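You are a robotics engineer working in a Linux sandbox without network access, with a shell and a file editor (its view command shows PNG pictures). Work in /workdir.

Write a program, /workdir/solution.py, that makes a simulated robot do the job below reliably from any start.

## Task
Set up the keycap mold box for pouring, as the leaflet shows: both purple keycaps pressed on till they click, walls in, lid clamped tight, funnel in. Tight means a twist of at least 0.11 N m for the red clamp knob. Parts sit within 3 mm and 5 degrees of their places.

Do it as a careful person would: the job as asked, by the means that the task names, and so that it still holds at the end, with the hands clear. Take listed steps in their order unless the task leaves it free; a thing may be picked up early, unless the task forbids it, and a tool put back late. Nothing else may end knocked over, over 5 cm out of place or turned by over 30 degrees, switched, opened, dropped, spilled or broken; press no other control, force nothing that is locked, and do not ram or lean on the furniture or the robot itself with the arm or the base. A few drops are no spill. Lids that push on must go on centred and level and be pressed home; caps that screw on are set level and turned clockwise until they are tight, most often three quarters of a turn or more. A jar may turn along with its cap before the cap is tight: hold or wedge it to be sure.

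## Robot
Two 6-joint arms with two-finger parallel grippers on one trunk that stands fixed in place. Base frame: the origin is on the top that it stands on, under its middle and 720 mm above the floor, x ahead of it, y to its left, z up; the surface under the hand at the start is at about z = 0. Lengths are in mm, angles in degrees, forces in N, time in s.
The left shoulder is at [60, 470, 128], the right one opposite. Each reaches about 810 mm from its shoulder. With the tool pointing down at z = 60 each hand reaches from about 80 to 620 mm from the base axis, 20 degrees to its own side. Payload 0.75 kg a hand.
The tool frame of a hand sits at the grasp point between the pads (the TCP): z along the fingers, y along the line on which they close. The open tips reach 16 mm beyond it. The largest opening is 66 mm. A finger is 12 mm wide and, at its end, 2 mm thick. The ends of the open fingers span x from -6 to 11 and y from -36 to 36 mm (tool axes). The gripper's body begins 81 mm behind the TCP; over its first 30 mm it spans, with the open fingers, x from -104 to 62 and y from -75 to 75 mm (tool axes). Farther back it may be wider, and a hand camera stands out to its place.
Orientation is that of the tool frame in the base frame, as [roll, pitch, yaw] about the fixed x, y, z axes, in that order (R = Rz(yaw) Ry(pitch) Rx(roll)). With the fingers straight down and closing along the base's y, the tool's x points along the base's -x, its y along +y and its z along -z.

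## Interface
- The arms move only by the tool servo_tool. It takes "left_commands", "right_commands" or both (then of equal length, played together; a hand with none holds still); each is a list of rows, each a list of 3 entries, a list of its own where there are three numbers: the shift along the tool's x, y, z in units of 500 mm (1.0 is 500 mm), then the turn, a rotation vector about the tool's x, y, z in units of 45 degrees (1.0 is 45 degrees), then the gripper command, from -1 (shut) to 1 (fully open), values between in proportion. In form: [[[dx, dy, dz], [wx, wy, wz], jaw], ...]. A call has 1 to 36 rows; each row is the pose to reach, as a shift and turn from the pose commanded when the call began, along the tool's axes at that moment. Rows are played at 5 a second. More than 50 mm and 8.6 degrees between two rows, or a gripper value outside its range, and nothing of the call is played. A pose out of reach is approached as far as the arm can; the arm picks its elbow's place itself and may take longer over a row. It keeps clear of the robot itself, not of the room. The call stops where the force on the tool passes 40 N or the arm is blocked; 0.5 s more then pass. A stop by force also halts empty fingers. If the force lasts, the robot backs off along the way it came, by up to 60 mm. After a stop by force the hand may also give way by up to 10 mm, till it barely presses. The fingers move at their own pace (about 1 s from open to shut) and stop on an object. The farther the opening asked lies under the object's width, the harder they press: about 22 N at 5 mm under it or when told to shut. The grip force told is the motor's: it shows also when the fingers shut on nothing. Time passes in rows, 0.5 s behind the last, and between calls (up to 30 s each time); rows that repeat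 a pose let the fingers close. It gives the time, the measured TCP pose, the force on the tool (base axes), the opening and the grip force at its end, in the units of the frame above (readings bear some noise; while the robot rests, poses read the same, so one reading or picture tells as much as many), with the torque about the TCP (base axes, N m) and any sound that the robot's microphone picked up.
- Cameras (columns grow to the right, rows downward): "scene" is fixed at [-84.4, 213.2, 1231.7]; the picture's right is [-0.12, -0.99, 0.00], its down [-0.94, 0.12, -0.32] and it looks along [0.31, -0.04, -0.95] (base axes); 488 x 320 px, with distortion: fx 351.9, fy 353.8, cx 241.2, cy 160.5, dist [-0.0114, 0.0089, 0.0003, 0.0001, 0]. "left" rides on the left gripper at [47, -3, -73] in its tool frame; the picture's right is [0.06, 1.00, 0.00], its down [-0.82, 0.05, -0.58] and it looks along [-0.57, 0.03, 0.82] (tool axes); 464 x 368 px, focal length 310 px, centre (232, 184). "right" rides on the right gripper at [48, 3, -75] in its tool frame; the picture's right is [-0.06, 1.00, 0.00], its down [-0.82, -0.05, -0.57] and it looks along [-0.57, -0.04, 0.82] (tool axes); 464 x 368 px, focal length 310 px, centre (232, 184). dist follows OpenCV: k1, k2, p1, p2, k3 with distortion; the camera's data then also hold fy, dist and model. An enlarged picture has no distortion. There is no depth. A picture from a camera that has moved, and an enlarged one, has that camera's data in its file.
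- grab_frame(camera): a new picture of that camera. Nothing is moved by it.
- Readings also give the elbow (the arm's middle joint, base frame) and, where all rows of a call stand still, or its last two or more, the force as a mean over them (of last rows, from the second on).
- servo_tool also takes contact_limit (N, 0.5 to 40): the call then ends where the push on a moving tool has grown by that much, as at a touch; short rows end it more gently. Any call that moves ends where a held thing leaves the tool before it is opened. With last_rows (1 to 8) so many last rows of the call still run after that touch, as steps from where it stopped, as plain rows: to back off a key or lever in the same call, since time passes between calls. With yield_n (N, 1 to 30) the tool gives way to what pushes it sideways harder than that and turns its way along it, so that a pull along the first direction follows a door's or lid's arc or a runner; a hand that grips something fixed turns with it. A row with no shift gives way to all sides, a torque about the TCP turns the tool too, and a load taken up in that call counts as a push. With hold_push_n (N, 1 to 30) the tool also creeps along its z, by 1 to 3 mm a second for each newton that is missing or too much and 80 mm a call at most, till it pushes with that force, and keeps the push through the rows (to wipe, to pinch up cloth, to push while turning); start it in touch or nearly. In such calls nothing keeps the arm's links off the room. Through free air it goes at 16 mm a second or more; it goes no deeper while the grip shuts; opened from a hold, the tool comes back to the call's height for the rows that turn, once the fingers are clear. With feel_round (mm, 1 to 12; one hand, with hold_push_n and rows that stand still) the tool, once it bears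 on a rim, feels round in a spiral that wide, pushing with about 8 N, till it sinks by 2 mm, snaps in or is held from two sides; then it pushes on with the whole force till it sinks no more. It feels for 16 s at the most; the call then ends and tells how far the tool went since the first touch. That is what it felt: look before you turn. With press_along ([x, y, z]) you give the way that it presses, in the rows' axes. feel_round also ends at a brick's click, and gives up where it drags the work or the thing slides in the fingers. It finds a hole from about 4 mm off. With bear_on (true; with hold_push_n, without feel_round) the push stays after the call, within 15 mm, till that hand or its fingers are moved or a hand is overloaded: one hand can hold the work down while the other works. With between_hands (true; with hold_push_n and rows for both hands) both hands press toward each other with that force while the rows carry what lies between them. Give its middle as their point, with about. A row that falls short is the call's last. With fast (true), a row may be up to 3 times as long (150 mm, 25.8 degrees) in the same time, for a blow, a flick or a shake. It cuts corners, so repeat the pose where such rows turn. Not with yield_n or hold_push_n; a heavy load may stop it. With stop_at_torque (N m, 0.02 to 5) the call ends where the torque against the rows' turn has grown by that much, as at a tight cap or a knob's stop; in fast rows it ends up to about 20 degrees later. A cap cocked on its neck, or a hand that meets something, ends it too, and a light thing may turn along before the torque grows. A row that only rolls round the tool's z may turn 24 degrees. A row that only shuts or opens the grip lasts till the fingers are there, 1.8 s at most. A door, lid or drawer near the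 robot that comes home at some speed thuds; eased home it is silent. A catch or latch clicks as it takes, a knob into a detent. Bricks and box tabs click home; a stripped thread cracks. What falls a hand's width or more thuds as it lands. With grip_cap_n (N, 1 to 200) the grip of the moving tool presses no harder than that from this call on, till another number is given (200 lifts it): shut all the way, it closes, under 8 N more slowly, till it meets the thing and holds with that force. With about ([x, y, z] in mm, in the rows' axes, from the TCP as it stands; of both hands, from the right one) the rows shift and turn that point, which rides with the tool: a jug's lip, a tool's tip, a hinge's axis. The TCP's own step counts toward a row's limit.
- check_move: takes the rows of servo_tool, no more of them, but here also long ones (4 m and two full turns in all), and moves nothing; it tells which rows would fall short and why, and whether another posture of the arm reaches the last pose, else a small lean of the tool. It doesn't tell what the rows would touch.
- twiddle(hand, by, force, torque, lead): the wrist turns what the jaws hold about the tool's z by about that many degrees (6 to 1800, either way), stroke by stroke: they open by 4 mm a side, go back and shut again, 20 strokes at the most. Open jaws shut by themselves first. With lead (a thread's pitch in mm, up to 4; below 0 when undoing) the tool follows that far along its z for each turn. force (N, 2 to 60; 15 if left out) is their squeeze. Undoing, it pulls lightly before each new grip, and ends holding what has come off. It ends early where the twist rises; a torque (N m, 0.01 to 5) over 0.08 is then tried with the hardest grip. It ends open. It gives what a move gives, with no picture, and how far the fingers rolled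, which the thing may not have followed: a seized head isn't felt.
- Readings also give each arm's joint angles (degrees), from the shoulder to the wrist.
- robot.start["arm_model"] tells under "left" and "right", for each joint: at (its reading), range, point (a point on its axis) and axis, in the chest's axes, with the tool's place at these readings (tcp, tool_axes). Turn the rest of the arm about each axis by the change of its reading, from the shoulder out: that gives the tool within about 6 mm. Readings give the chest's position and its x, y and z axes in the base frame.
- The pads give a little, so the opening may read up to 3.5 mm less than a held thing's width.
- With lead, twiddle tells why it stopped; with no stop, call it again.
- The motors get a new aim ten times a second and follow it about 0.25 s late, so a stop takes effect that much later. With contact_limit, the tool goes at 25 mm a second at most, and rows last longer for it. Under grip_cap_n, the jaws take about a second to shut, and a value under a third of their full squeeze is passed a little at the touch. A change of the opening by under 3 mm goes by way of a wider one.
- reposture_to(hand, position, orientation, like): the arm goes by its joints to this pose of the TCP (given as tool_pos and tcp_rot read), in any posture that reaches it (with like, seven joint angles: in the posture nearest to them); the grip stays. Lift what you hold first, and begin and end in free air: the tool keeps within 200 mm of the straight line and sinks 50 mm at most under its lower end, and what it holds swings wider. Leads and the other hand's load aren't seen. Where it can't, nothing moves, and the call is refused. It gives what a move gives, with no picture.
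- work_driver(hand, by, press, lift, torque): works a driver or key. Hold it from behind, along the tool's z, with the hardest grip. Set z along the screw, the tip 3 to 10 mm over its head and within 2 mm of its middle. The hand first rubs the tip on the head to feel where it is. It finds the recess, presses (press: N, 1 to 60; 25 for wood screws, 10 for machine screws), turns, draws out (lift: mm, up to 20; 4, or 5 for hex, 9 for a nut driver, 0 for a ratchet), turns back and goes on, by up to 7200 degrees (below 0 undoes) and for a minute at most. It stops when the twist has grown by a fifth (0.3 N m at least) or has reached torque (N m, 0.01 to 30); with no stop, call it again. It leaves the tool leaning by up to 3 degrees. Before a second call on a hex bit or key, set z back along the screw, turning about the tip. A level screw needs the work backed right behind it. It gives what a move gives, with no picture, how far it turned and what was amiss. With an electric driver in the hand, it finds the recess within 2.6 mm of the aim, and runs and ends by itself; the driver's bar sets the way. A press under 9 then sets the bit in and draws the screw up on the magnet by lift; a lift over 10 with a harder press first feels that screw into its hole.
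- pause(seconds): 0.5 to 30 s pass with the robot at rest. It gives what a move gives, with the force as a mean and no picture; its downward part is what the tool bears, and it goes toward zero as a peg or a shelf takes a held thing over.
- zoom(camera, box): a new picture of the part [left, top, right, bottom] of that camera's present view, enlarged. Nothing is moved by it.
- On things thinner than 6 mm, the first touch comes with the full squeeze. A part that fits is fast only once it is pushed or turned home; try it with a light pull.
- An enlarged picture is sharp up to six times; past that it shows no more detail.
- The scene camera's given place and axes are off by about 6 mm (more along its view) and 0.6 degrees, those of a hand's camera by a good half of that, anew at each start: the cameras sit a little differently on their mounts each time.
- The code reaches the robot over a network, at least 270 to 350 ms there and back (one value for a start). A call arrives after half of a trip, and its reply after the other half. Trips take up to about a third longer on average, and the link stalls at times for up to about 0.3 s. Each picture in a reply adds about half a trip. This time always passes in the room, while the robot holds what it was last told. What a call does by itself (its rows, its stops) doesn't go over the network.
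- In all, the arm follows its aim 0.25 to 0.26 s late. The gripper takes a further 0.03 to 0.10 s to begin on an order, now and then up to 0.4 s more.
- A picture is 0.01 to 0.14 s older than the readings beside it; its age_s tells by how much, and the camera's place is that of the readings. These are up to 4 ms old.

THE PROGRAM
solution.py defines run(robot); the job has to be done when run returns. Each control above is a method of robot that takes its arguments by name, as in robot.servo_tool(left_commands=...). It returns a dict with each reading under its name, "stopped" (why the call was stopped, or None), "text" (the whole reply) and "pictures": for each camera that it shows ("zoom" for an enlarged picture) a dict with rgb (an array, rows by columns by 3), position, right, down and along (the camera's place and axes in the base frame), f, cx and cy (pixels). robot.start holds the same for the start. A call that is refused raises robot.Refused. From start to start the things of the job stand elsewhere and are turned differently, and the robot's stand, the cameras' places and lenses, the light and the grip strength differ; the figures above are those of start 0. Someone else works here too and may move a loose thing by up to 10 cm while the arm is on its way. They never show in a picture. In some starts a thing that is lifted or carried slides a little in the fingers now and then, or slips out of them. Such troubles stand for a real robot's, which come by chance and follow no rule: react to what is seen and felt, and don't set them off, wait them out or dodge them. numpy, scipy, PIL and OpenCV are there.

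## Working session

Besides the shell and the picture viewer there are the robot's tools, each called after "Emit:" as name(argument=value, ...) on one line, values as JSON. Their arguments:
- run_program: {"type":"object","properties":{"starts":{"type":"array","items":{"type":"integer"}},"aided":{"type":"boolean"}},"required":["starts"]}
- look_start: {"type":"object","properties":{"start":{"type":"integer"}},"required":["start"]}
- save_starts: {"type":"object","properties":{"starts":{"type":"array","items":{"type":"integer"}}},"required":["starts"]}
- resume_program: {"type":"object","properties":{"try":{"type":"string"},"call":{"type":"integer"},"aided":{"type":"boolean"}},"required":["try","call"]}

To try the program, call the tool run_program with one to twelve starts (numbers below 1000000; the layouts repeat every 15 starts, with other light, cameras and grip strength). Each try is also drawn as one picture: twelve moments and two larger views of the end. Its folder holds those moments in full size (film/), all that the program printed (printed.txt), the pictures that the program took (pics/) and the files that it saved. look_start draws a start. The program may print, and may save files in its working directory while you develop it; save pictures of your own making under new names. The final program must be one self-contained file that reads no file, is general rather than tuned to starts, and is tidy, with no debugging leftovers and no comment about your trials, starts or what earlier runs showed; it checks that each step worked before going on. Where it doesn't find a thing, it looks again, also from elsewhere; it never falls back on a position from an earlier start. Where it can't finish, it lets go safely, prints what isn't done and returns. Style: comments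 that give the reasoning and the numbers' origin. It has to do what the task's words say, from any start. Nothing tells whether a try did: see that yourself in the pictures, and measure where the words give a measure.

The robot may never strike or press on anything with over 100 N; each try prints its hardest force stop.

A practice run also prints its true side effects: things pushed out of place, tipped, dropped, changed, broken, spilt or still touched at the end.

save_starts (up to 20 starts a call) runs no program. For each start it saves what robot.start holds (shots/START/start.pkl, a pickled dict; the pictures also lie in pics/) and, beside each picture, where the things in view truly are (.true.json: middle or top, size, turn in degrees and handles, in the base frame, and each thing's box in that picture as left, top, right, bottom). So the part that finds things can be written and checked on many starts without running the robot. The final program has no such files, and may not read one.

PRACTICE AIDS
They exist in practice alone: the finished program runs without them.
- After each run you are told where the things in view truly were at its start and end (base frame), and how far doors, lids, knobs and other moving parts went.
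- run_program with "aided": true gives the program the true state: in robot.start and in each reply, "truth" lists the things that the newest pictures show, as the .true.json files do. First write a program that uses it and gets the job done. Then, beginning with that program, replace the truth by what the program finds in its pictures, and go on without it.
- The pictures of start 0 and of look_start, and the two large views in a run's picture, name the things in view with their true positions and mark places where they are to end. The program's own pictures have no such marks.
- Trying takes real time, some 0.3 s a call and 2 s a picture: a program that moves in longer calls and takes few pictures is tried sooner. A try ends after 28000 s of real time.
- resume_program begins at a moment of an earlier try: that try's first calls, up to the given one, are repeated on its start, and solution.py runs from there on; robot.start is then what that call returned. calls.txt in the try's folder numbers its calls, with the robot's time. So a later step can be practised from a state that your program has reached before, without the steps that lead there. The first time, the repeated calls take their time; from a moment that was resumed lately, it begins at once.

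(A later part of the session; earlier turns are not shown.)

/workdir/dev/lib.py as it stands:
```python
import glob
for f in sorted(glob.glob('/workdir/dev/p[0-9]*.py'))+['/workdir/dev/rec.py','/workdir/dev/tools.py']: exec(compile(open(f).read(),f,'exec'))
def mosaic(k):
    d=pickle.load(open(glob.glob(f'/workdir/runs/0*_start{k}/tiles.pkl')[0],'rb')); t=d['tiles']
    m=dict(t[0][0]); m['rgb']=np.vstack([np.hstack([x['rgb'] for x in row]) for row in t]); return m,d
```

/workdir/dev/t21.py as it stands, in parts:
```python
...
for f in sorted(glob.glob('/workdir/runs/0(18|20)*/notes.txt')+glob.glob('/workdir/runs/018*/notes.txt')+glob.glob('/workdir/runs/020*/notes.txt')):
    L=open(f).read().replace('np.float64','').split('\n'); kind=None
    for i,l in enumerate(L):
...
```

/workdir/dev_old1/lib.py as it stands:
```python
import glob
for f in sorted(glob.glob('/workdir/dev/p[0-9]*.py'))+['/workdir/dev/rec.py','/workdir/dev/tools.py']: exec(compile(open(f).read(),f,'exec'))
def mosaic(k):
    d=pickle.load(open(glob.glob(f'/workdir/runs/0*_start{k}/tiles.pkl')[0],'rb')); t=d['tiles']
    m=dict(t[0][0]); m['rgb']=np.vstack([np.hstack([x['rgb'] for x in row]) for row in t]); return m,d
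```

```bash
cd /workdir/runs; ls | tail -30; for r in 021_* 022_*; do echo -n "$r: "; awk '/=====/{k=$3 $4; printf " |%s:", substr(k,1,2)} / pick /{printf "p"} /station/{printf "S"} /TROUBLE/{printf "!"} /down .* 2.5 /{printf "o"}' $r/notes.txt; echo; done
```

```text
018_start13
018_start14
018_start2
018_start4
018_start5
018_start6
018_start7
018_start8
018_start9
019_start1
020_start0
020_start1
020_start14
020_start5
021_start0
021_start1
021_start5
021_start8
022_start100
022_start101
022_start102
022_start103
022_start104
022_start105
022_start106
022_start107
022_start108
022_start109
022_start110
022_start111
021_start0:  |ke:p |ke:p |lo:po |lo:p |sh:p |sh:p |li:p |kn:p |kn:p!p |fu:p
021_start1:  |ke:p |ke:p!p |lo:p |lo:p |sh:p |sh:p |li:p |kn:p |kn:po |fu:p
021_start5:  |ke:!p |ke:p |lo:p |lo:poooo |sh:p |sh:p |li:p |kn:po |kn:p |fu:p
021_start8:  |ke:p |ke:p |lo:p |lo:p |sh:p |sh:p |li:poo |kn:!p |kn:p |fu:p
022_start100:  |ke:p |ke:p |lo:p |lo:p |sh:p |sh:p |li:p |kn:p |kn:p!!!
022_start101:  |ke:p |ke:p |lo:p |lo:p |sh:p |sh:p |li:p!!SpSp |kn:p |kn:p! |fu:poo
022_start102:  |ke:p |ke:p |lo:p |lo:p |sh:po |sh:p |li:p |kn:po |kn:po |fu:p
022_start103:  |ke:p |ke:p |lo:poSp |lo:p |sh:p |sh:p |li:p |kn:p |kn:p |fu:p
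022_start104:  |ke:p |ke:p |lo:p |lo:p |sh:p |sh:p |li:p |kn:p |kn:p |fu:p
022_start105:  |ke:!p |ke:p |lo:p |lo:po |sh:p |sh:p |li:p |kn:p |kn:p |fu:p
022_start106:  |ke:p |ke:p |lo:pooooSpoSpooooSpoSpoS!p |lo:po |sh:p |sh:p |li:p |kn:po |kn:po |fu:p
022_start107:  |ke:p |ke:p |lo:p |lo:p |sh:p |sh:p |li:poo |kn:po |kn:p |fu:p
022_start108:  |ke:p |ke:p |lo:p |lo:p |sh:p |sh:p |li:p |kn:p |kn:p |fu:po
022_start109:  |ke:p |ke:p |lo:poooSpoooooSp |lo:p |sh:p |sh:p |li:p |kn:p |kn:po |fu:p
022_start110:  |ke:p |ke:p |lo:p |lo:p |sh:p |sh:p |li:po |kn:p |kn:po |fu:p
022_start111:  |ke:p |ke:p |lo:p |lo:p |sh:p! |sh:p!p |li:p |kn:p |kn:p |fu:p
```

```bash
cd /workdir/runs; for r in 021_* 022_*; do echo "$r: "; sed 's/np.float64//g; s/  */ /g; s/\[ /[/g; s/ \]/]/g' $r/notes.txt | awk '/=====/{k=$3 $4} k=="longwall" && / pick /{p=$5 " lean " $10; n=0} k=="longwall" && /lined up/{l=$4; n++} k=="longwall" && /down 31.0 0.0/{a=$6 " " $7 " " $8 $9 $10} k=="longwall" && /down 29.0 0.0/{print "   ", $1, p, "n=" n, l, "|", a, "|", $5, $6, $7, $8 $9 $10}'; done
```

```text
021_start0: 
    161 left lean 0.04 n=3 [1.03 | [0.37 32.06] [1.8,-1.0,3.7] | False [0.4 29.95] [0.5,-2.2,4.2]
    216 left lean 0.02 n=3 [0.76 | [0.57 31.56] [-0.4,-0.5,2.9] | False [0.49 30.28] [1.4,-1.7,3.7]
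021_start1: 
    203 left lean 0.09 n=1 [0.88 | [0.72 31.36] [1.0,-1.4,5.6] | False [0.49 29.56] [0.5,-1.4,5.1]
    257 left lean 0.13 n=3 [2.4 | [1.19 33.21] [-0.1,0.5,8.3] | False [0.74 29.33] [0.6,-0.8,4.3]
021_start5: 
    164 left lean 0.13 n=1 [0.84 | [0.83 31.15] [-0.2,-0.9,4.1] | False [0.61 29.36] [-0.1,-0.8,4.5]
    213 left lean 0.08 n=2 [0.82 | [1.45 32.36] [-0.5,-0.9,4.3] | False [1.28 30.18] [-0.5,-0.6,4.5]
021_start8: 
    196 left lean 0.18 n=1 [0.69 | [0.46 31.92] [0.1,-1.2,4.9] | False [0.51 29.93] [0.7,-0.7,4.0]
    238 left lean 0.23 n=1 [0.67 | [0.41 30.72] [0.1,-1.4,4.1] | False [0.23 29.02] [0.6,-2.0,3.9]
022_start100: 
    150 left lean 0.01 n=2 [0.66 | [0.66 31.89] [0.3,-1.4,3.9] | False [0.81 28.86] [-0.4,-1.5,3.6]
    204 left lean 0.01 n=3 [0.37 | [0.27 31.91] [-0.6,-1.7,3.7] | False [0.67 29.49] [-0.7,-2.6,4.4]
022_start101: 
    168 left lean 0.05 n=3 [0.46 | [0.73 31.3] [0.9,-0.4,4.8] | False [0.87 28.6] [-0.4,-0.7,3.6]
    222 left lean 0.06 n=3 [2.4 | [1.02 31.77] [0.0,-1.6,3.9] | False [0.51 30.3] [0.3,-1.9,4.0]
022_start102: 
    151 left lean 0.03 n=1 [0.44 | [1.42 31.63] [0.3,-0.9,3.8] | False [0.24 30.23] [0.8,-3.9,4.7]
    205 left lean 0.11 n=3 [1.26 | [1.14 31.35] [-0.3,-0.7,3.9] | False [0.28 28.47] [-0.3,-0.4,4.4]
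022_start103: 
    184 left lean 0.02 n=3 [1.48 | [2.26 32.61] [-0.7,-1.2,6.6] | True [2.19 32.51] [-1.1,-0.4,8.6]
    233 left lean 0.06 n=1 [0.56 | [0.72 30.94] [-1.0,3.0,10.8] | False [0.29 29.07] [-1.6,5.5,11.4]
    287 left lean 0.11 n=3 [0.54 | [1.06 31.57] [-0.7,-1.8,3.5] | False [1.04 30.32] [-0.8,-1.0,3.2]
022_start104: 
    191 left lean 0.1 n=3 [1.13 | [1.55 31.48] [1.7,-1.3,4.7] | False [0.65 29.87] [0.7,-1.3,3.9]
    233 left lean 0.2 n=1 [0.24 | [0.84 32.06] [1.7,-1.2,4.0] | False [0.79 29.96] [1.4,-0.8,4.4]
022_start105: 
    164 left lean 0.06 n=2 [0.71 | [0.25 30.35] [0.7,-1.8,3.5] | False [0.66 29.05] [0.7,-0.8,4.2]
    206 left lean 0.05 n=1 [0.71 | [1.04 30.65] [0.1,-1.5,4.1] | False [1.01 29.35] [1.0,-2.2,7.3]
022_start106: 
    168 left lean 0.13 n=2 [0.57 | [2.39 32.92] [-0.9,-1.3,9.7] | True [2.1 32.03] [-2.1,2.9,9.6]
    236 left lean 0.1 n=3 [1.07 | [0.63 32.72] [2.2,-2.3,9.3] | True [0.84 32.52] [-0.8,-0.9,10.1]
    286 left lean 10.19 n=1 [0.64 | [2.71 33.69] [0.6,0.1,10.3] | False [1.97 30.41] [-0.5,2.3,9.1]
    352 left lean 0.15 n=3 [0.96 | [0.5 32.96] [0.9,-1.2,3.6] | True [0.54 32.36] [0.6,-0.4,11.0]
    413 left lean 0.09 n=3 [1.33 | [0.34 32.86] [-0.1,0.4,11.0] | True [0.57 32.86] [-1.8,3.1,17.1]
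    469 left lean 0.09 n=2 [0.53 | [0.86 33.] [0.7,-1.1,4.0] | False [0.4 30.21] [0.1,-1.3,5.0]
    511 left lean 12.84 n=1 [0.25 | [2.09 30.77] [2.1,-2.9,8.1] | False [1.36 30.28] [1.3,-1.4,9.3]
022_start107: 
    137 left lean 0.01 n=1 [0.76 | [0.69 31.06] [0.9,-2.1,4.7] | False [0.35 30.16] [1.7,-1.2,3.6]
    185 left lean 0.33 n=2 [0.85 | [1.3 30.93] [0.9,-2.1,3.7] | False [0.67 28.65] [0.4,-2.1,3.9]
022_start108: 
    164 left lean 0.09 n=3 [1.22 | [0.61 30.16] [0.9,-5.6,2.7] | False [0.73 28.66] [0.9,-1.5,3.4]
    218 left lean 0.02 n=3 [1.67 | [0.34 30.69] [0.0,-3.0,4.0] | False [0.14 29.89] [-1.0,-0.2,2.6]
022_start109: 
    164 left lean 0.02 n=3 [0.54 | [1.22 30.34] [0.7,-1.2,4.0] | False [1.43 28.35] [0.7,-1.9,4.0]
    235 left lean 0.09 n=3 [0.52 | [0.77 32.24] [-2.8,2.6,7.8] | False [1.43 29.76] [-3.5,4.6,6.1]
    305 left lean 0.04 n=3 [0.97 | [1.2 31.69] [-1.6,2.0,5.6] | False [1.46 31.1] [-1.0,0.8,9.3]
    348 left lean 1.96 n=1 [0.43 | [0.57 31.34] [1.5,-0.5,3.0] | False [0.66 29.45] [1.0,-1.1,4.4]
022_start110: 
    170 left lean 0.07 n=2 [0.69 | [1.74 31.76] [-0.2,-0.7,4.0] | False [0.95 29.23] [-1.1,-0.9,3.1]
    218 left lean 0.15 n=2 [0.64 | [1.38 31.26] [0.9,-0.6,4.4] | False [0.9 29.5] [1.4,-0.7,4.0]
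022_start111: 
    138 left lean 0.17 n=2 [0.79 | [0.55 31.48] [-0.8,2.9,7.3] | False [0.61 27.94] [-0.3,-1.6,3.7]
    180 left lean 0.01 n=1 [0.83 | [1.32 30.91] [0.0,-0.1,3.8] | False [0.69 28.05] [0.7,1.0,3.3]
```

```bash
cd /workdir/dev; sed -n 1,110p p3_models.py
```

```text
# ======================================================================================
# The kit and the hand. Sizes were measured by fitting these shapes to enlarged pictures.
# A thing's origin is the middle of its underside, x along its length, z up.
# ======================================================================================

PLATE_TOP, PEDESTAL_TOP, POST_TOP, STUD_TOP = 14.0, 17.6, 47.0, 66.0
STUD_X, STEM_X = 68.0, 15.0
WALL_HEIGHT, LID_THICKNESS, KNOB_HEIGHT, FUNNEL_HEIGHT = 34.0, 6.0, 14.0, 42.0
THREAD = 5.85       # a knob slips over its stud till it is this far above the lid; the pitch is 1 mm
BOARD_TOP, RAIL_TOP, BOARD_HALF = 7.0, 15.0, np.array([300.0, 110.0])
RAILS = np.array([203.0, 40.0])     # the middle between the lid's two rails, on the board


def base_shape():
    s = Shape(1.2)
    s.box(81, 44.7, 1.4, PLATE_TOP, bevel=1.3)
    x0, x1, x2, x3 = 36.2, 41.05, 47.0, 51.8    # each post is an L round a small pillar,
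    y0, y1, y2, y3 = 16.15, 21.0, 27.0, 31.85   # with a slot 6 wide on two sides of it
    for a in (1, -1):
        s.box(6.4, 6.4, PLATE_TOP - 0.3, PEDESTAL_TOP, at=(a * STEM_X, 0), bevel=0.3, tone=1)
        stud = (a * STUD_X, 0)
        s.lathe([(2.95, PLATE_TOP), (2.95, STUD_TOP - 1)], at=stud)
        s.ring(1.95, STUD_TOP, (0, 1), (1, 1), at=stud)
        s.ring(2.95, STUD_TOP - 1, (1, 0), (1, 1), at=stud)
        s.ring(2.95, PLATE_TOP, (1, 0), (0, -1), at=stud)
        for b in (1, -1):
            for plan in ([(x3, y3), (x0, y3), (x0, y2), (x1, y2), (x1, y1), (x2, y1), (x2, y0), (x3, y0)],
                         [(x0, y0), (x1, y0), (x1, y1), (x0, y1)]):
                plan = [(a * x, b * y) for x, y in plan][::a * b]
                s.prism([(x, y, PLATE_TOP) for x, y in plan], [(x, y, POST_TOP) for x, y in plan],
                        tone=-1, convex=False)
            for xa, xb, ya, yb in ((x0, x1, y0, y1), (x0, x3, y2, y3), (x2, x3, y0, y3), (x1, x3, y1, y3)):
                s.block((a * xa, b * ya, PLATE_TOP), (a * xb, b * yb, POST_TOP))
    return s


def keycap_shape():
    s = Shape(0.5)
    s.prism(rectangle(8.95, 8.95, 0), rectangle(7.65, 7.65, 8.4))
    s.ring(6.15, 8.4, (1, 0.3), (0, -1))
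    slopes = np.radians([0, 22.5, 45, 67.5, 89])
    s.lathe(np.c_[6.15 * np.cos(slopes), 8.4 + 6.35 * np.sin(slopes)])
    return s


def wall_shape(length):
    s = Shape(2.0, least=20)
    s.prism(rectangle(length / 2, 2.5, 0), rectangle(length / 2, 2.5, WALL_HEIGHT - 1.2),
            rectangle(length / 2 - 1.2, 1.3, WALL_HEIGHT))
    return s


def lid_shape():
    s = Shape(1.0)
    s.box(79.4, 28.2, 0, LID_THICKNESS, bevel=0.3)
    for x, radius in ((STUD_X, 3.3), (-STUD_X, 3.3), (30, 1.4), (-30, 1.4), (0, 6.65)):
        s.ring(radius, LID_THICKNESS, (0, 1), (-1, 0), at=(x, 0))
    return s


def knob_shape():
    s = Shape(0.6, rough=0.5)       # its side is fluted
    for radius, low, high in ((9.1, 0, 3.55), (12.55, 3.55, 13.8)):     # its collar and its body
        s.lathe([(radius, low), (radius, high)])
        s.ring(radius, low, (1, 0), (0, -1))
    s.ring(12.3, 13.8, (1, 0), (0, 1))
    s.ring(3.3, 13.8, (0, 1), (-1, 0))
    s.ring(3.3, 0, (0, -1), (-1, 0))
    return s


def knob_room():
    """All that a knob takes up on its way down the thread, without edges."""
    s = Shape()
    s.solid(np.vstack([knob_shape().corners + height * EZ for height in (0, THREAD)]))
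    return s


def funnel_shape():
    s = Shape(0.8)
    s.lathe([(5.2, 0), (5.2, 11)])
    s.lathe([(12, 11), (12, 13), (21, 30), (21, FUNNEL_HEIGHT)], solid=False)
    section = [(4.2, 11), (12, 11), (12, 13), (21, 30), (21, FUNNEL_HEIGHT), (20.3, FUNNEL_HEIGHT), (4.2, 15)]
    for start in range(0, 360, 30):         # the bowl is hollow, so it is made of wedges
        s.solid(np.array([apply(turn(EZ, start + side), (r, 0, z)) for side in (0, 30) for r, z in section]))
    s.ring(5.2, 0, (1, 0), (0, -1))
    s.ring(12, 11, (1, 0), (0, -1))
    s.ring(4, 15, (-1, 0), (-1, 1))
    s.ring(21, 30, (1, 0), (1, -0.5))
    s.ring(21, FUNNEL_HEIGHT, (1, 0), (0, 1))
    s.ring(19.5, FUNNEL_HEIGHT, (0, 1), (-1, 0))
    return s


def board_shape():
    """The kit's board, with the walls' two racks, the lid's two rails and the funnel's ring."""
    s = Shape(3.0)
    s.box(*BOARD_HALF, 0, BOARD_TOP)
    for y in (5, 60):
        for side in (1, -1):
            s.box(81, 3.5, BOARD_TOP, 17, at=(-197, y + 6.5 * side))
    for x in (-42, 42):
        s.box(4, 40, BOARD_TOP, RAIL_TOP, at=RAILS + (x, 0))
    s.lathe([(17, BOARD_TOP), (17, 21)], at=(263, -60))
    s.ring(17, 21, (1, 0), (0, 1), at=(263, -60))
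    return s


def leaflet_shape():
    """A sheet that leans back on its stand, facing -y: its outline, its grid and its dark last panel."""
```

```bash
cd /workdir/dev; cat mkres.py res.py st.py; ls ../runs/022_start106 | grep -v '^v[0-9]' | head -30; ls ../runs/022_start106/pics | head -5; du -sh ../runs; df -h /workdir | tail -1
```

```text
"""python3 mkres.py RUN STATE LAYOUT NSTEPS -> res.py (rec.py + resumed work)"""
import sys,pickle,zlib,base64,numpy as np
run,n,lay,steps=sys.argv[1:5]
S=pickle.load(open(f'/workdir/shots/{lay}/start.pkl','rb')); S=dict(S); S.pop('truth',None)
S['pictures']={k:dict(v,rgb=np.zeros_like(v['rgb'])) for k,v in S['pictures'].items()}
d=pickle.load(open(f'/workdir/runs/{run}/state{n}.pkl','rb'))
blob=base64.b64encode(zlib.compress(pickle.dumps((S,d)))).decode()
open('res.py','w').write(open('rec.py').read()+f'''
import zlib,base64
def work(robot):
    S,d=pickle.loads(zlib.decompress(base64.b64decode({blob!r})))
    now=robot.start; robot.start=S; J=Job(robot); K={{k.name:k for k in KINDS}}
    for a,s in zip(J.arms,d['arms']):
        a.offsets,a.mount=s['offsets'],s['mount']; a.read(now); a.aim=a.joints+a.lag(a.joints); a.goal=a.pose
        if a.opening<60: a.jaw=0; J.lost=a.pose[:3,3]
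    J.leaflet=Thing(leaflet_shape(),d['leaflet']); J.board=Thing(board_shape(),d['board']); J.mold=Thing(base_shape(),d['mold'])
    J.loose=[Thing(K[n].shape,T,K[n],s) for n,T,s in d['loose']]
    for n,p in d['fitted']: J.mold.shape.add(K[n].shape,p); J.fitted.append((K[n],p))
    todo=[(k,p) for k in KINDS for p in k.places][len(J.fitted):][:{steps}]
    J.recover()
    try:
        for k,p in todo: J.install(k,p)
        print('resumed part done')
    except Trouble as t: print('Stopped',t)
''')


import pickle, time, os
LOG = []
class Rec:
    """development recorder"""
    def __init__(s, robot): s._r = robot; s.start = robot.start; s.Refused = robot.Refused; s.truth = {}; s.note(robot.start); s.n = 0
    def note(s, r):
        for a in (r.get('truth') or []): s.truth[(a['name'], a.get('id', tuple(np.round(a['centre'], -1))))] = a
    def __getattr__(s, name):
        f = getattr(s._r, name)
        def call(**kw):
            r = f(**kw); s.n += 1; s.last = r
            LOG.append(dict(n=s.n, call=name, kw={k: v for k, v in kw.items() if 'commands' not in k}, r={k: v for k, v in r.items() if k != 'pictures'}))
            return r
        return call
def keep(name, obj): pickle.dump(obj, open(name + '.pkl', 'wb'))
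def pic_data(p): return dict(rgb=p.rgb, f=p.f, cx=p.centre[0] + .5, cy=p.centre[1] + .5, position=p.eye, right=p.camera[:3, 0], down=p.camera[:3, 1], along=p.camera[:3, 2])
np.set_printoptions(precision=2, suppress=True, linewidth=200)
def tool_at(x, y, z, yaw=0, lean=0): return shift(x, y, z) @ turn(EZ, yaw) @ turn(EY, 180 + lean)
def d6(A, B): return difference(A, B) * [1, 1, 1, 57.3, 57.3, 57.3]
NOTES = []
ROBOT = []
def note(*a):
    with open('notes.txt', 'a') as f: print(ROBOT[0].n if ROBOT else '', *[round(float(x), 2) if isinstance(x, float) else x for x in a], file=f)
SHOWN = []
def show(picture, items, text=''):
    k = len(SHOWN); SHOWN.append(1); im = cv2.resize(picture.rgb, None, fx=1.5, fy=1.5, interpolation=cv2.INTER_CUBIC)
    for j, (shape, T) in enumerate(items):
        pl, px, ac, to, rim, _ = visible_edges(shape, T, picture, [it for i, it in enumerate(items) if i != j])
        for p in px[::2]: cv2.circle(im, tuple(np.round(((p + 0.5) * 1.5 - 0.5) * 16).astype(int)), 13, [(0, 255, 0), (255, 255, 0), (255, 0, 255), (0, 255, 255)][j % 4], -1, cv2.LINE_AA, 4)
    cv2.putText(im, f'{k} {text}', (4, im.shape[0] - 8), 0, .6, (255, 255, 255), 2)
    cv2.imwrite(f'v{k:03d}.jpg', im[:, :, ::-1]); note(f'v{k:03d}', text)
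    keep(f'v{k:03d}', dict(pic=pic_data(picture), items=[T for s, T in items], tool=picture.blockers[0][1] if picture.arm else None, opening=2 * abs(picture.blockers[0][0].edges[0, 1]) if picture.arm else None, text=text))

NAMES = {'keycap': 'keycap', 'long wall': 'long mold', 'short wall': 'short mold', 'lid': 'mold lid', 'knob': 'knob', 'funnel': 'funnel'}
def truth(thing, arm, mold=None, held=None):
    tr = ROBOT[0].last.get('truth')
    if not tr: return
    mid = thing.middle if mold is None else apply(arm.pose, thing.middle if held is None else apply(held, thing.kind.middle))
    c = [a for a in tr if NAMES[thing.kind.name] in a['name']]
    if not c: return
    a = min(c, key=lambda a: norm(mid - a['centre'])); b = [b for b in tr if 'box base' in b['name']]
    if mold is None or not b: return note('    TRUE', a['centre'], a['yaw'], a['tilt'], 'est-true', mid - a['centre'])
    b = b[0]; rel = apply(turn(EZ, -b['yaw']), np.array(a['centre']) - b['centre']) + [0, 0, 33]
    note('    TRUE rel', rel, 'yaw', a['yaw'] - b['yaw'], 'tilt', a['tilt'], 'base', b['centre'], b['yaw'], b['tilt'], 'est rel', apply(inv(mold.pose), mid))
DUMPS = []
def dump(J):
    DUMPS.append(1)
    if J.mold is None: return
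    keep(f'state{len(DUMPS)}', dict(arms=[dict(offsets=a.offsets, mount=a.mount, joints=a.joints) for a in J.arms], leaflet=J.leaflet.pose, board=J.board.pose, mold=J.mold.pose,
        loose=[(t.kind.name, t.pose, t.score) for t in J.loose], fitted=[(k.name, p) for k, p in J.fitted]))
def run(robot):
    robot = Rec(robot); ROBOT.append(robot)
    try: work(robot)
    finally: keep('log', LOG)

import zlib,base64
def work(robot):
    S,d=pickle.loads(zlib.decompress(base64.b64decode('eJzt13l4VOXdMOCwg7vWS611oa1VBI0JQRa3M4h10Ai4gQhizDLJBEISkolsomgFRMeVkb5a9wVLtYqtCir2RNS6getrXeuCtlVQg5/bq9XyTWYmEEBB/3q/67vu+4+Zc86z/Z7f8zxzkpmdr3ype17GjFSvZLfGRF19fawiNTzZORGbkkiNXtgxLy9RPTF2SM+C/IKtamKViZJEXV1NSX1d4yE9x/btf3B+vwN6FvUtyh+Q/ioamH/wuFyl8vqShrpEuk7hgEH5/Q/oeWBB5rNwYLqfXJ3JDdWNiZLKuobydPdjC/IHZmr1a621rk6irmFSU7a4IFNcUHRAayhFufKqhup0wA0lk6srEvFDevbvn1+4vqCt74K2h+PrqmsTPUtrq2pireEXHZx/cOto/fP7Zjo9oOfAg1ujzFwWFhbmp8dK1+mXGytWU1Y3ubXZgPxBB/TsN7BffmH6q6hv/oBxWzVUV8U3SE3RoGzn/foPaq3dt6CotZ9ctXXJObA1O4MyExu4PjvZWhumJ12jbzYzmdp91w+5PkGFmdD7ZT4L2ypsmqG+7Urapyj7dKMcFbRO8sCi1vAyaRk0KBNH5vHAzOq3C7ktQ4UFhZnV7jcgE3W/ovT0xm1VHo81Jnqm01OdqK6rbes781HYd2B+YVuN0imZkcdm5lqQ+xh3QG4PFG78oO3puHGp9K5N79VUNC8nue0GOzY1LtUrGqmfX9kqGkkcWtQqGmnqlakdS27Tfu9ma1c2ZiuF7xZlL5orZ+Zq77DxLs60CD64qtXV0fDVtos1ebkWW7fb05nKbYFGw+uWnLB61l5LokHuIpbcadMNnopGjp+diT65/Ua7PBUN7s+Ol9xxk72encrg5uxYzQW5qawbPTKyMpuT9U/GvphLzuA/Zy5iyXaHINvfkZ/mqpw9ODvRyPStc3W32/A8ZOtPWZIbf8bpuRWorlmetiKW3HaDg5Gp3lx5VqYwGrYldH3md9zkhGSahE9ulPF1T9JL2/64ZBfq/GnvRO/ceXo0uKXtIvcklvzJd5yd1uQnMyEld9j4ALXL/k6bHqPscPe3TWO7TZI9enluqm11IiNPzV601UnvnXZHLJvPU3P9NM8ozy3EtA9z+dxuw7O2YQDrLiJndGpb2/Unr7VupnpbDteFuS6WDXbuJvU2LN6kXiyW7F5fXZ5oakiP1frS6dJYHquNZS67rws4uUtt08T6qfkl5XUNsfyJTTWJ6tKGhtKpqeQ2JQ2x8rraxkRDU3kiNS+V7JKpmUp2q63IVpmXKs6blRrSoSw1J3Viqldxh+JOs1LxgmSXisTU+lhrk46VA1NzL8iWdkp2OCw1fPjwY9emZT6K8xKpsrlDdru6NUtPNjSvaE3qLdOzp6fg0kgqXZzsklmOVPygeN/W0eL92o91WLr17DEvLn135w+CO/YYU3HoW++GbYnItO5cUTe5djONey/8yXNHvfJGOHvg3x6b2G9leEH5uDeO7vTPMDt0aU1dbdVmWu8wrf/tR5zyejBg9+axPQe/Exz19Uermwf9K9u6Q2V6I0+7PLtZO5ZPSd/V7pv9TelYPjV9V7FD9rezY2Xr3bT7smWdK9Jn7TvG7JIds9d/94n9dOXoOeG9C6Y+vv8h5wWlfUcW9F5YFBw4ZI/VK/vvHmww/S4T6ypiNalk14bSiurS9EWX0qpYSWP6FC3ovNu8xNLxyU4NVWWbjjYs0mHY++l5zknFByU7NhW2X8SzvmsRj8zbt1seAAAAAAAAAAAAAAAAAAAAAAAAAAAAAAAAAAAAAAAAAAAAAAAAAAAAAAAAAAAAAAAAAAAAAAAAAAAAAAAAAAAAAAAAAAAAAAAAAAAAAAAAAAAAAAAAAAAAAAAAAAAAAAAAAAAAAAAAAAAAAAAAAAAAAAAAAA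AAAAAAAAAAAAAAAAAAAAAAAAAAAAAAAAAAAAAAAAAAAAAAAAAAAAAAAAAAAAAAAAAAAAAAAAAAAAAAAAAAAAAAAAAAAAAAAAAAAAAAAAAAAAAAAAAAAAAAAAAAAAAAAAAAAAAAAAAAAAAAAAAAAAAAAAAAAAAAAAAAAAAAAAAAAAAAAAAAAAAAAAAAAAAAAAAAAAAAAAAAAAAAAAAAAAAAAAAAAAAAAAAAAAAAAAAAAAAAAAAAAAAAAAAAAAAAAAAAAAAAAAAAAAAAAAAAAAAAAAAAAAAAAAAAAAAAAAAAAAAAAAAAAAAAAAAAAAAAAAAAAAAAAAAAAAAAAAAAAAAAAAAAAAAAAAAAAAAAAAAAAAAAAAAAAAAAAAAAAAAAAAAAAAAAAAAAAAAAAAAAAAAAAAAAAAAAAAAAAAAAAAAAAAAAAAAAAAAAAAAAAAAAAAAA8P+fK8s6ZC9SiVRZU7JLQ3VVPJGakeqV7F5f11idqK6rTcUPivctzpuVivebkzox1au4Q3Gn9M1hc4fslmnZ3BS5+qq0/Wc0Z75PnRRp7aytr+9vfccfXyk5c8Sdwe7NY3sO/qQlePyBJRd3XVMZZlp3rqibvLmh3+zY48K9y1cF219TdNM9A34fTv/NQcct2GplkB26tKautmozrVeO3nXx83krg3sXTH18/0NuCk+dPfBvj01clRk6PioaaaxYnrYi2bF8SioamZhNUfpuavquKnfXpbQqVtKYiga3THsneufO0+MVm4w3rL7DsOfSo85JxSfMPTLv+W7/CysMAAAAAAAAAAAAAAAAAAAAAAAAAAAAAAAAAAAAAAAAAAAAAAAAAAAAAAAAAAAAAAAAAAAAAAAAAAAAAAAAAAAAAAAAAAAAAAAAAAAAAAAAAAAAAAAAAAAAAAAAAAAAAAAAAAAAAAAAAAAAAAAAAAAAAAAAAAAAAAAAAAAAAAAAAAAAAAAAAAAAAAAAAAAAAAAAAAAAAAAAAAAAAAAAAAAAAAAAAAAAAAAAAAAAAAAAAAAAAAAAAAAAAAAAAAAAAAAAAAAAAAAAAAAAAAAAAAAAAAAAAAAAAAAAAAAAAAAAAAAAAAAAAAAAAAAAAAAAAAAAAAAAAAAAAAAAAAAAAAAAAAAAAAAAAAAAAAAAAAAAAAAAAAAAAAAAAAAAAAAAAAAAAAAAAAAAAAAAAAAAAAAAAAAAAAAAAAAAAAAAAAAAAAAAAAAAAAAAAAAAAAAAAAAAAAAAAAAAAAAAAAAAAAAAAAAAAAAAAAAAAAAAAAAAAAAAAAAAAAAAAAAAAAAAAAAAAAAAAAAAAAAAAAAAAAAAAAAAAAAAAAAAAAAAAAAAAAAAAAAAAAAAAAAAAAAAAAAAAAAAAAAAAAAAAAAAAAAAAAAAAAAAAAAAAAAAAAAAAAAAAAAAAAAAAAAAAAAAAAAAAAAAAAAAAAAAAAAAAAAAQHtXlnbIXqQSqbKmZOeaWGUiNSPVK9m9vq6xOlFdV5uKHxTvW5w3KxXvNyd1YqpXcYfiTumbw+YO2S3TMDIhcvVVaT0SkcpWb06NtPaV7NJQXRVPbKb1kr1mrT5hyZ3h7s1jew7+pCU4c9LPtn37wJlBpnXnirrJmxv6xEzrVcEHQ/PX/vzbBcGN/1P4zzt/tTLbuEtpTV1t1WZalz7yYp/YT1cGR1XXrZn15C3B6pX901GsCltbx0dFI40Vy9NWJDuWT0lFIxOzGUrfTU3fVeXuupRWxUoaU9HguiUnrJ6115J4xSbjDavvMOy59KhzUvEJc4/Me77b/8ICAwAAAAAAAAAAAAAAAAAAAAAAAAAAAAAAAAAAAAAAAAAAAAAAAAAAAAAAAAAAAAAAAAAAAAAAAAAAAAAAAAAAAAAAAAAAAAAAAAAAAAAAAAAAAAAAAAAAAAAAAAAAAAAAAAAAAAAAAAAAAAAAAAAAAAAAAAAAAAAAAAAAAAAAAAAAAAAAAAAAAAAAAAAAAAAAAAAAAAAAAAAAAAAAAAAAAAAAAAAAAAAAAAAAAAAAAAAAAAAAAAAAAAAAAAAAAAAAAAAAAAAAAAAAAAAAAAAAAAAAAAAAAAAAAAAAAAAAAAAAAAAAAAAAAAAAAAAAAAAAAAAAAAAAAAAAAAAAAAAAAAAAAAAAAAAAAAAAAAAAAAAAAAAAAAAAAAAAAAAAAAAAAAAAAAAAAAAAAAAAAAAAAAAAAAAAAAAAAAAAAAAAAAAAAAAAAAAAAAAAAAAAAAAAAAAAAAAAAAAAAAAAAAAAAAAAAAAAAAAAAAAAAAAAAAAAAAAAAAAAAAAAAAAAAAAAAAAAAAAAAAAAAAAAAAAAAAAAAAAAAAAAAAAAAAAAAAAAAAAAAAAAAAAAAAAAAAAAAAAAAAAAAAAAAAAAAAAAAAAAAAAAAAAAAAAAAA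AAAAAAAAAAAAAAAAAAAAAAAAAAAAAAAAAAAAAAAAAAAAAAANDelXfulL1IJVJlTU3JHqUNE0sm1lXEalIzUr3iv01/JDuWJlLjUr2ikcEPvBO9c+fp0eaCXp8vu/S0/aNtvUQjIyszosF1S05YPWuvJdHI2BcuPa3X54+kW92brtvri1iyS0NpbVWstavW3ppjb+fa5i5imadj2no8Yeb6p+vGabvIPI2sG70y0q6H7+k3kntaMnNzddNR1tdV1ybaoowMbxtjxhnZi+ah7UPYpHjDCLdQPOS45WkropGzT85dNG6TucgWV71b1CoamTz3qrSr0xf17VrX35fNeSSxT6711Bsz9XLFt+SeJgpyQTTukmmQnmTn0inVjW1z3CS70XBNuyiDlZet/e0+iZOjwaodyoa98MkfNpzEpq03KN5C6/D9qoF7zgiHRoN3St/7MvbtRdHwb1NqfhHv8VKu9eXPDz90Rf906+0vm//gfz0RDYcs7F0wsm9ptnjWB+8smnvDftHwrDu6F+77wdRo0LI2f+j7t+2VnmPXxprqilhmlnOzYslOifL67F6uT7Vl59BcksdnFyOW7JGoq6spKZ0SW5ehtnxEg937r1y9x5ADo8H5Rzee+/Lrn2fD6N32dF29XDzZOebqrnsaDddF2RSvbz1nD2e6uWda7nxtd3j9zS9vdXi78zX6qcyjaNjcWlB/S/rEnZY5hNFg4VXZRY8/8v/2yYov3/hMNW/+TDVv/kx9T/Hof2ZPRfOM03PHo+Gzdmeq4fbscjfPGJtb90lPtjs0U97LbovmGaNz8U/KVCvKFS9vKz4tt31ix7dN76XvPU5B++MUjlrT9eIlDzy+frNsEP+mrTco3kLroOX1z+Z8c/8+0aCtXrj4m/t/edM1U7Ktx2y8UcOyLks73Fx7ULb44mNOOG/hvG3ST19u3O2b44e226jxN9udo/jb2Wws2WglIifmFju+su3k5Dpol4yLbn33pC+feXXD2bYLKDt0NqBc3e8KqKmpqfXl1Dn9wsqc09abbnWVlY2xRGMqflC8b3HerFS835zUialexR2Ku6ZvBiU7Vg5Mzb0g+6xT/PDhw4cfuzYt81Gcl34Fzh1SMP+REb/rWL8mGH5k3h4zV9wRLrhnwXsT44+GpxxXsnzZ0s7Np/3x0z1+0XlN+J/tZhz2wOjPgtY3Z7LLxLqm9Ftj03E7F3eenRq/U4e8vLlDZu6y+25lPzv27iC53faP9em7Ktyp07m/GBJZGT7bZcboTkcMjRw2YvSk4o9aglF71m4/fdYdwSHfVB/cePHNwY59Cz9656bOzR/PWPLEwrsjQdHJ/359ybErw4qHx/7hj4NXBf/65bi7pmx9YnPeZq3Jhtp1fOsL7ntylIu04LHnBgwYuvjYSN6covsfOPbTcGTtuQ/dNmZcpNMOIwr/PndVsHpqj117P3hS5IoTr/qqd0W/5syfD+klGL91uv1me77ksouueGyb54JDLtu+dFHti+Hiz/Z//taP3w0WVQ//6oYP/h4e1+e2PRc99mU4c0yv5adu0zXS2vP4Xb6z1w1y+/BLC/tNfHdReNOwwaOO6rkq/Neffnf2qWNXhssn5O8UTb86/1w29cL9Pm4JnlrbIT7r+tvDs4q/eHaP+pvD96asvfbu1GfB2VcfO6Kypntw6rV7Ft0YWxnW3D36xtfyVwX3//7qf7++z0k/KLfj99zS7Ke98uv78gcXRyYu/Pymeb0LmxcO7ZU/evopkUl3ndW54as1wemTRn741d5jIv/o8+y4F9Z2z+Y1luxWEyutrIltcYN9ePSu5/5su0XBgi8Pf/wf6cmuWDMyOP/KS4PzFp87e9mnMyMLI2uvnNbSEnY6/7qvT991UfBy75+u2XWf88LTOt17w9knnhP5beGFx9+wy/lhn4veLf+s9JJw1MCXRtzzn5Zg85PfaIN1KasrbajYUqi/63TI103TRwXP75Xs+p+164cY2HX+F9MumBTJPQ/b6rWVTzr+8H3vSZZGvi+EHxVq54l1NVuMdMTsPg/vV/5wMGrZSQUrftMSDrzvscL51z0YPto0o+KY+WWRv95bePnW97QEH762/8x9Iw8Hv5u85prOqcuDfosPvXXQhbHI22+cdU5VaXm4YveqA179/MHwl5/+Y6f/eaYl6Dpy7q9OO26H75nJxkmtqatrzPzxnOxRU1db1XNyaU3NliI/6KHozANHXh5+O+GW69ZUtoRrO64ddugFT4RLbnvpq+SspsiNT49/fe/08h5xa7fkuNS88O2fvHjG5bf/Jnhy8NddK6ZMjvz++co9lz9zYfh0S8czJ5/7RFhUdXF+c1VLUP7Y9ZO++Fe3HxR5/MD0X2LlpTWlDal5P+gneEj3I06Z9PrWn60MUr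PTteakxg/f8ukfMKZr9O3HHwzeL1s7ruzMlvDpLtNn/vTJZeGZPV+4bmTNpMie/Y9JfdOtJfj39Y/vOvKsPwXnjZhyyO5vrAguGnPbz2//7ZmRgtihpRPzlocrtjnoP92aHgt/dtYreQ8u+zgo+dVVb8bmFf2gmY4flY5l/KnpjyHdlxx+1OIdw3fbppDcqjFe15D4QYv20iV/iSUvuS/M+zxeN+Cuj8Ouf3tvwaIhz4evLVl76+zrmyLHPXXXSVfc8XFwyhklJ1xz8sxwz4NvO/mcQS+E+z/00WFFuzZEXp53Zbxx1PPB8IMuGnjbfi+El3QrmXNO3UfBsX++4u4PIz9su7WfyrAFu/zx0NS6qYyv3vJqPHHO7Xs/c+g94aTq4JkL57eEk/Zf+clRyx8OH32gftC16RAH3/lhpyePaQmG7vTA0hvLFob1ry4+v8MuT4WV1/bu2GfHhsgxP5+w6BdvPhGM2va8vy4985HwtrUvnv3Xji3BPz6+f/j5Izr+6CnMObfosJlXvL1uNTql/zPY0jIs7XntkoXnlwXz39qz8In079Ph/Yq/HVR9Vvj4xeOP2++NxsjTv/lm/6/Tv0//p/zGWQ9MKwvm5h38h1U3Hh0uvm7Y5f0/Gd68YmH8i3P3Ojrce/ZLq18ef1ZwRvOT26xI97PsyZtvGhM78AfNIRp8fPuzw+74w+PpmDtPqK0r21LQf21cffHup7YEt/3piD4XTXk4KDni6cW9X18W3D//hrv2e2NK5Nxtewy7duTD4V1fvvZQ8Z9bgoFP/f2CUfdcHkZe6fNl6YUVkQGT6z8r/veysPjRwq12uzMefv7y16+U3doSLJ0x4ej9du7+oxM/8soe07cq+GDd3pm95b1zyavHXr1Xc0uw2/yX3lrw6F/CSNNPnv3mnzeENw0d2T06vy6yzVtLLz/9078Ev17Z9EmfZS1ByTtvVcQ7XBn0/eTu6VNuqo90fWr052O7Xh/8+rUeH4Yf/Ve4KHLBhGe/agn+8maX21fP7/Gjp7Dm3utH9Pty1bq907WyqbY2tsVT/PNXD5hzwIiWYO1/V87tWPpUmH/kwBUzo5eG73z7bHPjQ/WRb4//9P4HRz0VTOs48/0e6Xr71i968ajRqXDSCZ0OPv6c8si+VyUevebsecG9Hx72xjd3XRZ8MHjr8onftgQ1S0fsuvCabX/0NO569tM36kvWrUT63+PK6kQiVpF+oyS7TohNLS+t39KU2rr+7iHzNwrph7+JM18z+/6gKc1OlTbNTuX/Xwt/pIU=')))
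    now=robot.start; robot.start=S; J=Job(robot); K={k.name:k for k in KINDS}
    for a,s in zip(J.arms,d['arms']):
        a.offsets,a.mount=s['offsets'],s['mount']; a.read(now); a.aim=a.joints+a.lag(a.joints); a.goal=a.pose
        if a.opening<60: a.jaw=0; J.lost=a.pose[:3,3]
    J.leaflet=Thing(leaflet_shape(),d['leaflet']); J.board=Thing(board_shape(),d['board']); J.mold=Thing(base_shape(),d['mold'])
    J.loose=[Thing(K[n].shape,T,K[n],s) for n,T,s in d['loose']]
    for n,p in d['fitted']: J.mold.shape.add(K[n].shape,p); J.fitted.append((K[n],p))
    todo=[(k,p) for k in KINDS for p in k.places][len(J.fitted):][:1]
    J.recover()
    try:
        for k,p in todo: J.install(k,p)
        print('resumed part done')
    except Trouble as t: print('Stopped',t)
exec(open('/workdir/dev/lib.py').read())
def state_job(run,n,layout):
    S=pickle.load(open(f'/workdir/shots/{layout}/start.pkl','rb'))
    class R: start=S
    J=Job(R); d=pickle.load(open(glob.glob(f'/workdir/runs/{run}/state{n}.pkl')[0],'rb'))
    K={k.name:k for k in KINDS}
    for a,s in zip(J.arms,d['arms']): a.offsets,a.mount,a.joints=s['offsets'],s['mount'],s['joints']
    J.leaflet=Thing(leaflet_shape(),d['leaflet']); J.board=Thing(board_shape(),d['board']); J.mold=Thing(base_shape(),d['mold'])
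    J.loose=[Thing(K[n].shape,T,K[n],s) for n,T,s in d['loose']]
    for n,p in d['fitted']: J.mold.shape.add(K[n].shape,p); J.fitted.append((K[n],p))
    return J
calls.txt
film
film.png
log.pkl
notes.txt
pics
printed.txt
solution.py
state1.pkl
000_left.json
000_left.png
000_right.json
000_right.png
000_scene.json
5.7G	../runs
/dev/vda        252G  8.0G   74G  10% /
```

```bash
cd /workdir/dev; cat mock.py | head -150
```

```text
"""Offline smoke test: python3 mock.py LAYOUT [drop=kindname:rest]. Crude kinematics and pictures, no physics."""
import sys,os
exec(open('/workdir/dev/lib.py').read())
COL={'keycap':(110,60,160),'long wall':(40,160,130),'short wall':(235,110,25),'lid':(240,240,240),'knob':(190,40,40),'funnel':(220,170,30)}
def render(cam,f,cx,cy,w,h,items):
    P=Picture(dict(rgb=np.zeros((h,w,3),np.uint8),f=f,cx=cx,cy=cy),cam)
    rays=P.ray(np.dstack(np.meshgrid(np.arange(w),np.arange(h)))).astype(np.float32)
    depth=np.full((h,w),1e9,np.float32); im=np.full((h,w,3),190,np.float32); L=unit([.45,.25,.85])
    for shape,T,col in items:
        eye=apply(inv(T),P.eye)
        for j,(pl,hull) in enumerate(zip(shape.solids,shape.hulls)):
            px=P.project(apply(T,hull)); lo=np.clip(px.min(0)-1,0,(w,h)).astype(int); hi=np.clip(px.max(0)+2,0,(w,h)).astype(int)
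            if (hi<=lo).any(): continue
            c=np.s_[lo[1]:hi[1],lo[0]:hi[0]]; rate=rays[c]@(pl[:,:3]@T[:3,:3].T).T.astype(np.float32); room=(pl[:,3]+(.2 if shape is LID.shape else .9 if len(pl)==6 and j==0 and len(shape.solids)>15 else 0)-pl[:,:3]@eye).astype(np.float32)
            t=room/np.where(abs(rate)<1e-9,1e-9,rate); en=np.where(rate<0,t,-1e9); k=en.argmax(2); en=en.max(2); m=(en>0)&(en<np.where(rate>=0,t,1e9).min(2))&(en<depth[c])
            depth[c][m]=en[m]; im[c][m]=np.array(col(j) if callable(col) else col)*(0.65+0.35*(pl[:,:3]@T[:3,:3].T@L)[k[m]])[:,None]
        for pl,rr in [(shape.outline(eye)[0],0)]:
            if shape is LEAF or shape in (LID.shape,KNOB.shape,FUNNEL.shape):
                q=apply(T,pl); px=np.round(P.project(q)).astype(int); ok=np.all((px>=0)&(px<(w,h)),1); px,q=px[ok],q[ok]
                ok=np.linalg.norm(q-P.eye,axis=1)<depth[px[:,1],px[:,0]]+3
                for p in px[ok]: im[max(p[1]-1,0):p[1]+1,max(p[0]-1,0):p[0]+1]*=0.75
    return dict(rgb=np.clip(im,0,255).astype(np.uint8),f=f,cx=cx,cy=cy,position=cam[:3,3],right=cam[:3,0],down=cam[:3,1],along=cam[:3,2])
class Mock:
    class Refused(Exception): pass
    def __init__(s,k,drop=None):
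        global LEAF
        s.W=W=truth_job(k); LEAF=W.leaflet.shape; s.start=dict(W.robot.start); s.A={a.side:a for a in W.arms}; s.drop=drop; s.turned=0; s.n=0
        for a in W.arms: a.find_mount(Picture(s.start['pictures'][a.side])); a.cmd=a.chain.forward(a.aim); a.held=None; a.opening=66.
        s.S=s.start['pictures']['scene']
    def items(s):
        W=s.W; it=[(W.board.shape,W.board.pose,(200,170,130)),(LEAF,W.leaflet.pose,(250,250,250)),(W.mold.shape,W.mold.pose,lambda j:(110,115,125) if j==0 else (200,200,200) if j in(1,11) else (25,25,25))]
        return it+[(t.shape,t.pose,COL[t.kind.name]) for t in W.loose]+[(hand_shape(round(a.opening)),a.pose,(30,30,30)) for a in W.arms]
    def shot(s,camera,box=None):
        d=s.start['pictures'][camera]; h,w=d['rgb'].shape[:2]; f,cx,cy=d['f'],d['cx'],d['cy']
        if box is not None: z=w/(box[2]-box[0]); f,cx,cy=f*z,(cx-box[0])*z,(cy-box[1])*z
        a=s.A.get(camera); out=render(given_camera(d) if a is None else a.pose@a.mount,f,cx,cy,w,h,s.items())
        if a: G=a.pose@a.given_mount; out.update(position=G[:3,3],right=G[:3,0],down=G[:3,1],along=G[:3,2])
        return out
    def grab_frame(s,camera): return dict(pictures={camera:s.shot(camera)})
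    def zoom(s,camera,box): return dict(pictures={'zoom':s.shot(camera,box)})
    def servo_tool(s,left_commands=None,right_commands=None,**o):
        a=s.A['left' if left_commands else 'right']; rows=left_commands or right_commands; assert 1<=len(rows)<=36; C0=a.cmd; prev=np.eye(4); text=''; stop=None; W=s.W
        for d,w,j in rows:
            D=pose(Rotation.from_rotvec(np.radians(np.array(w)*45)).as_matrix(),np.array(d)*500); dd,da=apart(D,prev); pure=dd<1e-6 and abs(w[0])+abs(w[1])<1e-9
            assert dd<=50 and da<=(24 if pure else 8.6) and -1<=j<=1,(dd,da); prev=D; a.cmd=C0@D; q=a.chain.inverse(a.cmd); q5=a.joints[5]
            a.joints=np.clip(a.joints,q-a.lag(q,1),q-a.lag(q,-1)); want=33*(j+1)
            if a.held:
                t,H,wd=a.held; t.pose=a.pose@H; rel=apply(inv(W.mold.pose),t.middle); low=W.height(t)
                for pl in t.kind.places:
                    if norm((rel-apply(pl,t.kind.middle))[:2])<4:
                        low=(rel-apply(pl,t.kind.middle))[2]-max(t.kind.seat-getattr(t,'turned',0)/360,0)
                        if t.kind is KEYCAP and low<-3 and not hasattr(t,'c'): t.c=1; text='snap'
                        if t.kind is KNOB and pure and want<wd:
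                            t.turned=getattr(t,'turned',0)+q5-a.joints[5]
                            if t.turned>2160: a.joints[5]+=t.turned-2160; t.turned=2160; stop='torque' if o else None
                a.force=3+2*max(a.pose[2,3]-low-a.chain.forward(q-a.lag(q))[2,3]-1,0)*(low<0)
                if low<0: a.joints=a.chain.inverse(shift(z=-low)@a.pose); t.pose=a.pose@H
                if getattr(t,'turned',0)>0: t.pose=W.mold.pose@min(t.kind.places,key=lambda pl:norm(pl[:3,3]-rel))@shift(z=max(THREAD-t.turned/360,0))
                if want>wd: a.held=None
                elif s.drop and s.drop[0] in t.kind.name and t.middle[2]>100:
                    spot=W.stations(t)[0].middle; t.pose=t.kind.resting(turn(EZ,40)@t.kind.rests[int(s.drop[1])].attitude,np.r_[spot[:2],7*(W.inside_board(spot)>0)]); s.drop=None; a.held=None; stop='the held thing left the tool'
            elif want<a.opening:
                for t in sorted(W.loose,key=lambda t:-t.kind.radius):
                    c=apply(inv(a.pose),t.corners); wd=np.ptp(c[:,1])+1
                    if norm(t.middle-apply(a.pose,(3,0,13)))<min(t.kind.radius,25) and abs(c[:,1].mean())<5 and want<wd<a.opening+2: a.held=t,shift(y=-(c[:,1].max()+c[:,1].min())/2)@inv(a.pose)@t.pose,wd
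            a.opening=a.held[2]-1.3 if a.held else want
            if stop: a.cmd=a.chain.forward(a.joints+a.lag(a.joints)); break
        r=dict(stopped=stop,text=text,heard=text or None)
        for b in W.arms: r.update({b.side+'_tool_pos':b.pose[:3,3],b.side+'_tcp_rot':Rotation.from_matrix(b.pose[:3,:3]).as_euler('xyz',degrees=True),b.side+'_gripper_width':b.opening,b.side+'_grip_force':30,b.side+'_wrist_force':[0,0,getattr(b,'force',0) if b.held else 0],b.side+'_torque':[0,0,.3*bool(b.held and getattr(b.held[0],'turned',0)>=2160)]})
        return r
M=Mock(int(sys.argv[1]),sys.argv[2].split(':') if len(sys.argv)>2 else None)
d=f'/tmp/mock{sys.argv[1]}'; os.system(f'rm -rf {d}; mkdir {d}'); os.chdir(d)
import runpy; t0=time.time(); runpy.run_path('/workdir/solution.py')['run'](M); print('\ntime',round(time.time()-t0))
for t in M.W.loose: print(t.kind.name,apply(inv(M.W.mold.pose),t.middle).round(1),end=' ')
```

```bash
cd /workdir/dev; cat build.sh; cat p1_geometry.py | sed -n 1,97p | grep -A3 "^def " | grep -v "^--" | head -80; cp ../solution.py bak/solution_022.py
```

```text
#!/bin/bash
# build.sh extra... : library modules + extras -> solution.py
cd /workdir/dev
python3 - "$@" <<'P'
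import sys,glob
parts=[open(f).read().strip('\n') for f in sorted(glob.glob('p[0-9]*.py'))+sys.argv[1:]]
open('/workdir/solution.py','w').write('\n\n\n'.join(parts)+'\n')
P
python3 -m pyflakes /workdir/solution.py 2>/dev/null | head; python3 -c "import ast;ast.parse(open('/workdir/solution.py').read())"
def pose(R=None, p=(0, 0, 0)):
    T = np.eye(4)
    if R is not None:
        T[:3, :3] = R
def shift(x=0.0, y=0.0, z=0.0):
    return pose(p=(x, y, z))


def turn(axis, degrees):
    return pose(cv2.Rodrigues(unit(axis) * np.radians(degrees))[0])


def inv(T):
    return pose(T[:3, :3].T, -T[:3, :3].T @ T[:3, 3])


def apply(T, points):
    return np.asarray(points, float) @ T[:3, :3].T + T[:3, 3]


def unit(v):
    v = np.asarray(v, float)
    return v / np.maximum(np.linalg.norm(v, axis=-1, keepdims=True), 1e-12)

def norm(v):
    return float(np.linalg.norm(v))


def rotvec(R):
    """The rotation vector of a matrix, in radians."""
    return Rotation.from_matrix(R[:3, :3]).as_rotvec()

def nudge(T, step):
    """T shifted by step[:3] and turned about its own origin by step[3:] (outer axes, radians)."""
    return pose(cv2.Rodrigues(np.array(step[3:], float))[0] @ T[:3, :3], T[:3, 3] + step[:3])

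def difference(A, B):
    """The step with nudge(B, step) == A."""
    return np.r_[A[:3, 3] - B[:3, 3], rotvec(A[:3, :3] @ B[:3, :3].T)]

def apart(A, B):
    """The distance and the angle between two poses."""
    d = difference(A, B)
    return norm(d[:3]), np.degrees(norm(d[3:]))
def angle(a, b):
    return float(np.degrees(np.arccos(np.clip(unit(a) @ unit(b), -1, 1))))


def heading(v):
    return float(np.degrees(np.arctan2(v[1], v[0])))


def wrap(degrees, period=360.0):
    return (degrees + period / 2) % period - period / 2


def swing(a, b):
    """The shortest turn that takes direction a to direction b."""
    axis = np.cross(unit(a), unit(b))
    if norm(axis) < 1e-9:
def line(A, B, length=30.0, degrees=5.0):
    """Poses from just after A up to B, on a straight line and no farther apart than asked."""
    distance, turned = apart(A, B)
    count = int(max(1, np.ceil(distance / length), np.ceil(turned / degrees)))
def flat(T):
    """A pose laid flat on the table: only its x, y and heading are kept."""
    return shift(*T[:2, 3]) @ turn(EZ, heading(T[:3, 0]))

def tilt(T):
    """How far a pose's z axis is from upright."""
    return angle(T[:3, 2], EZ)
```

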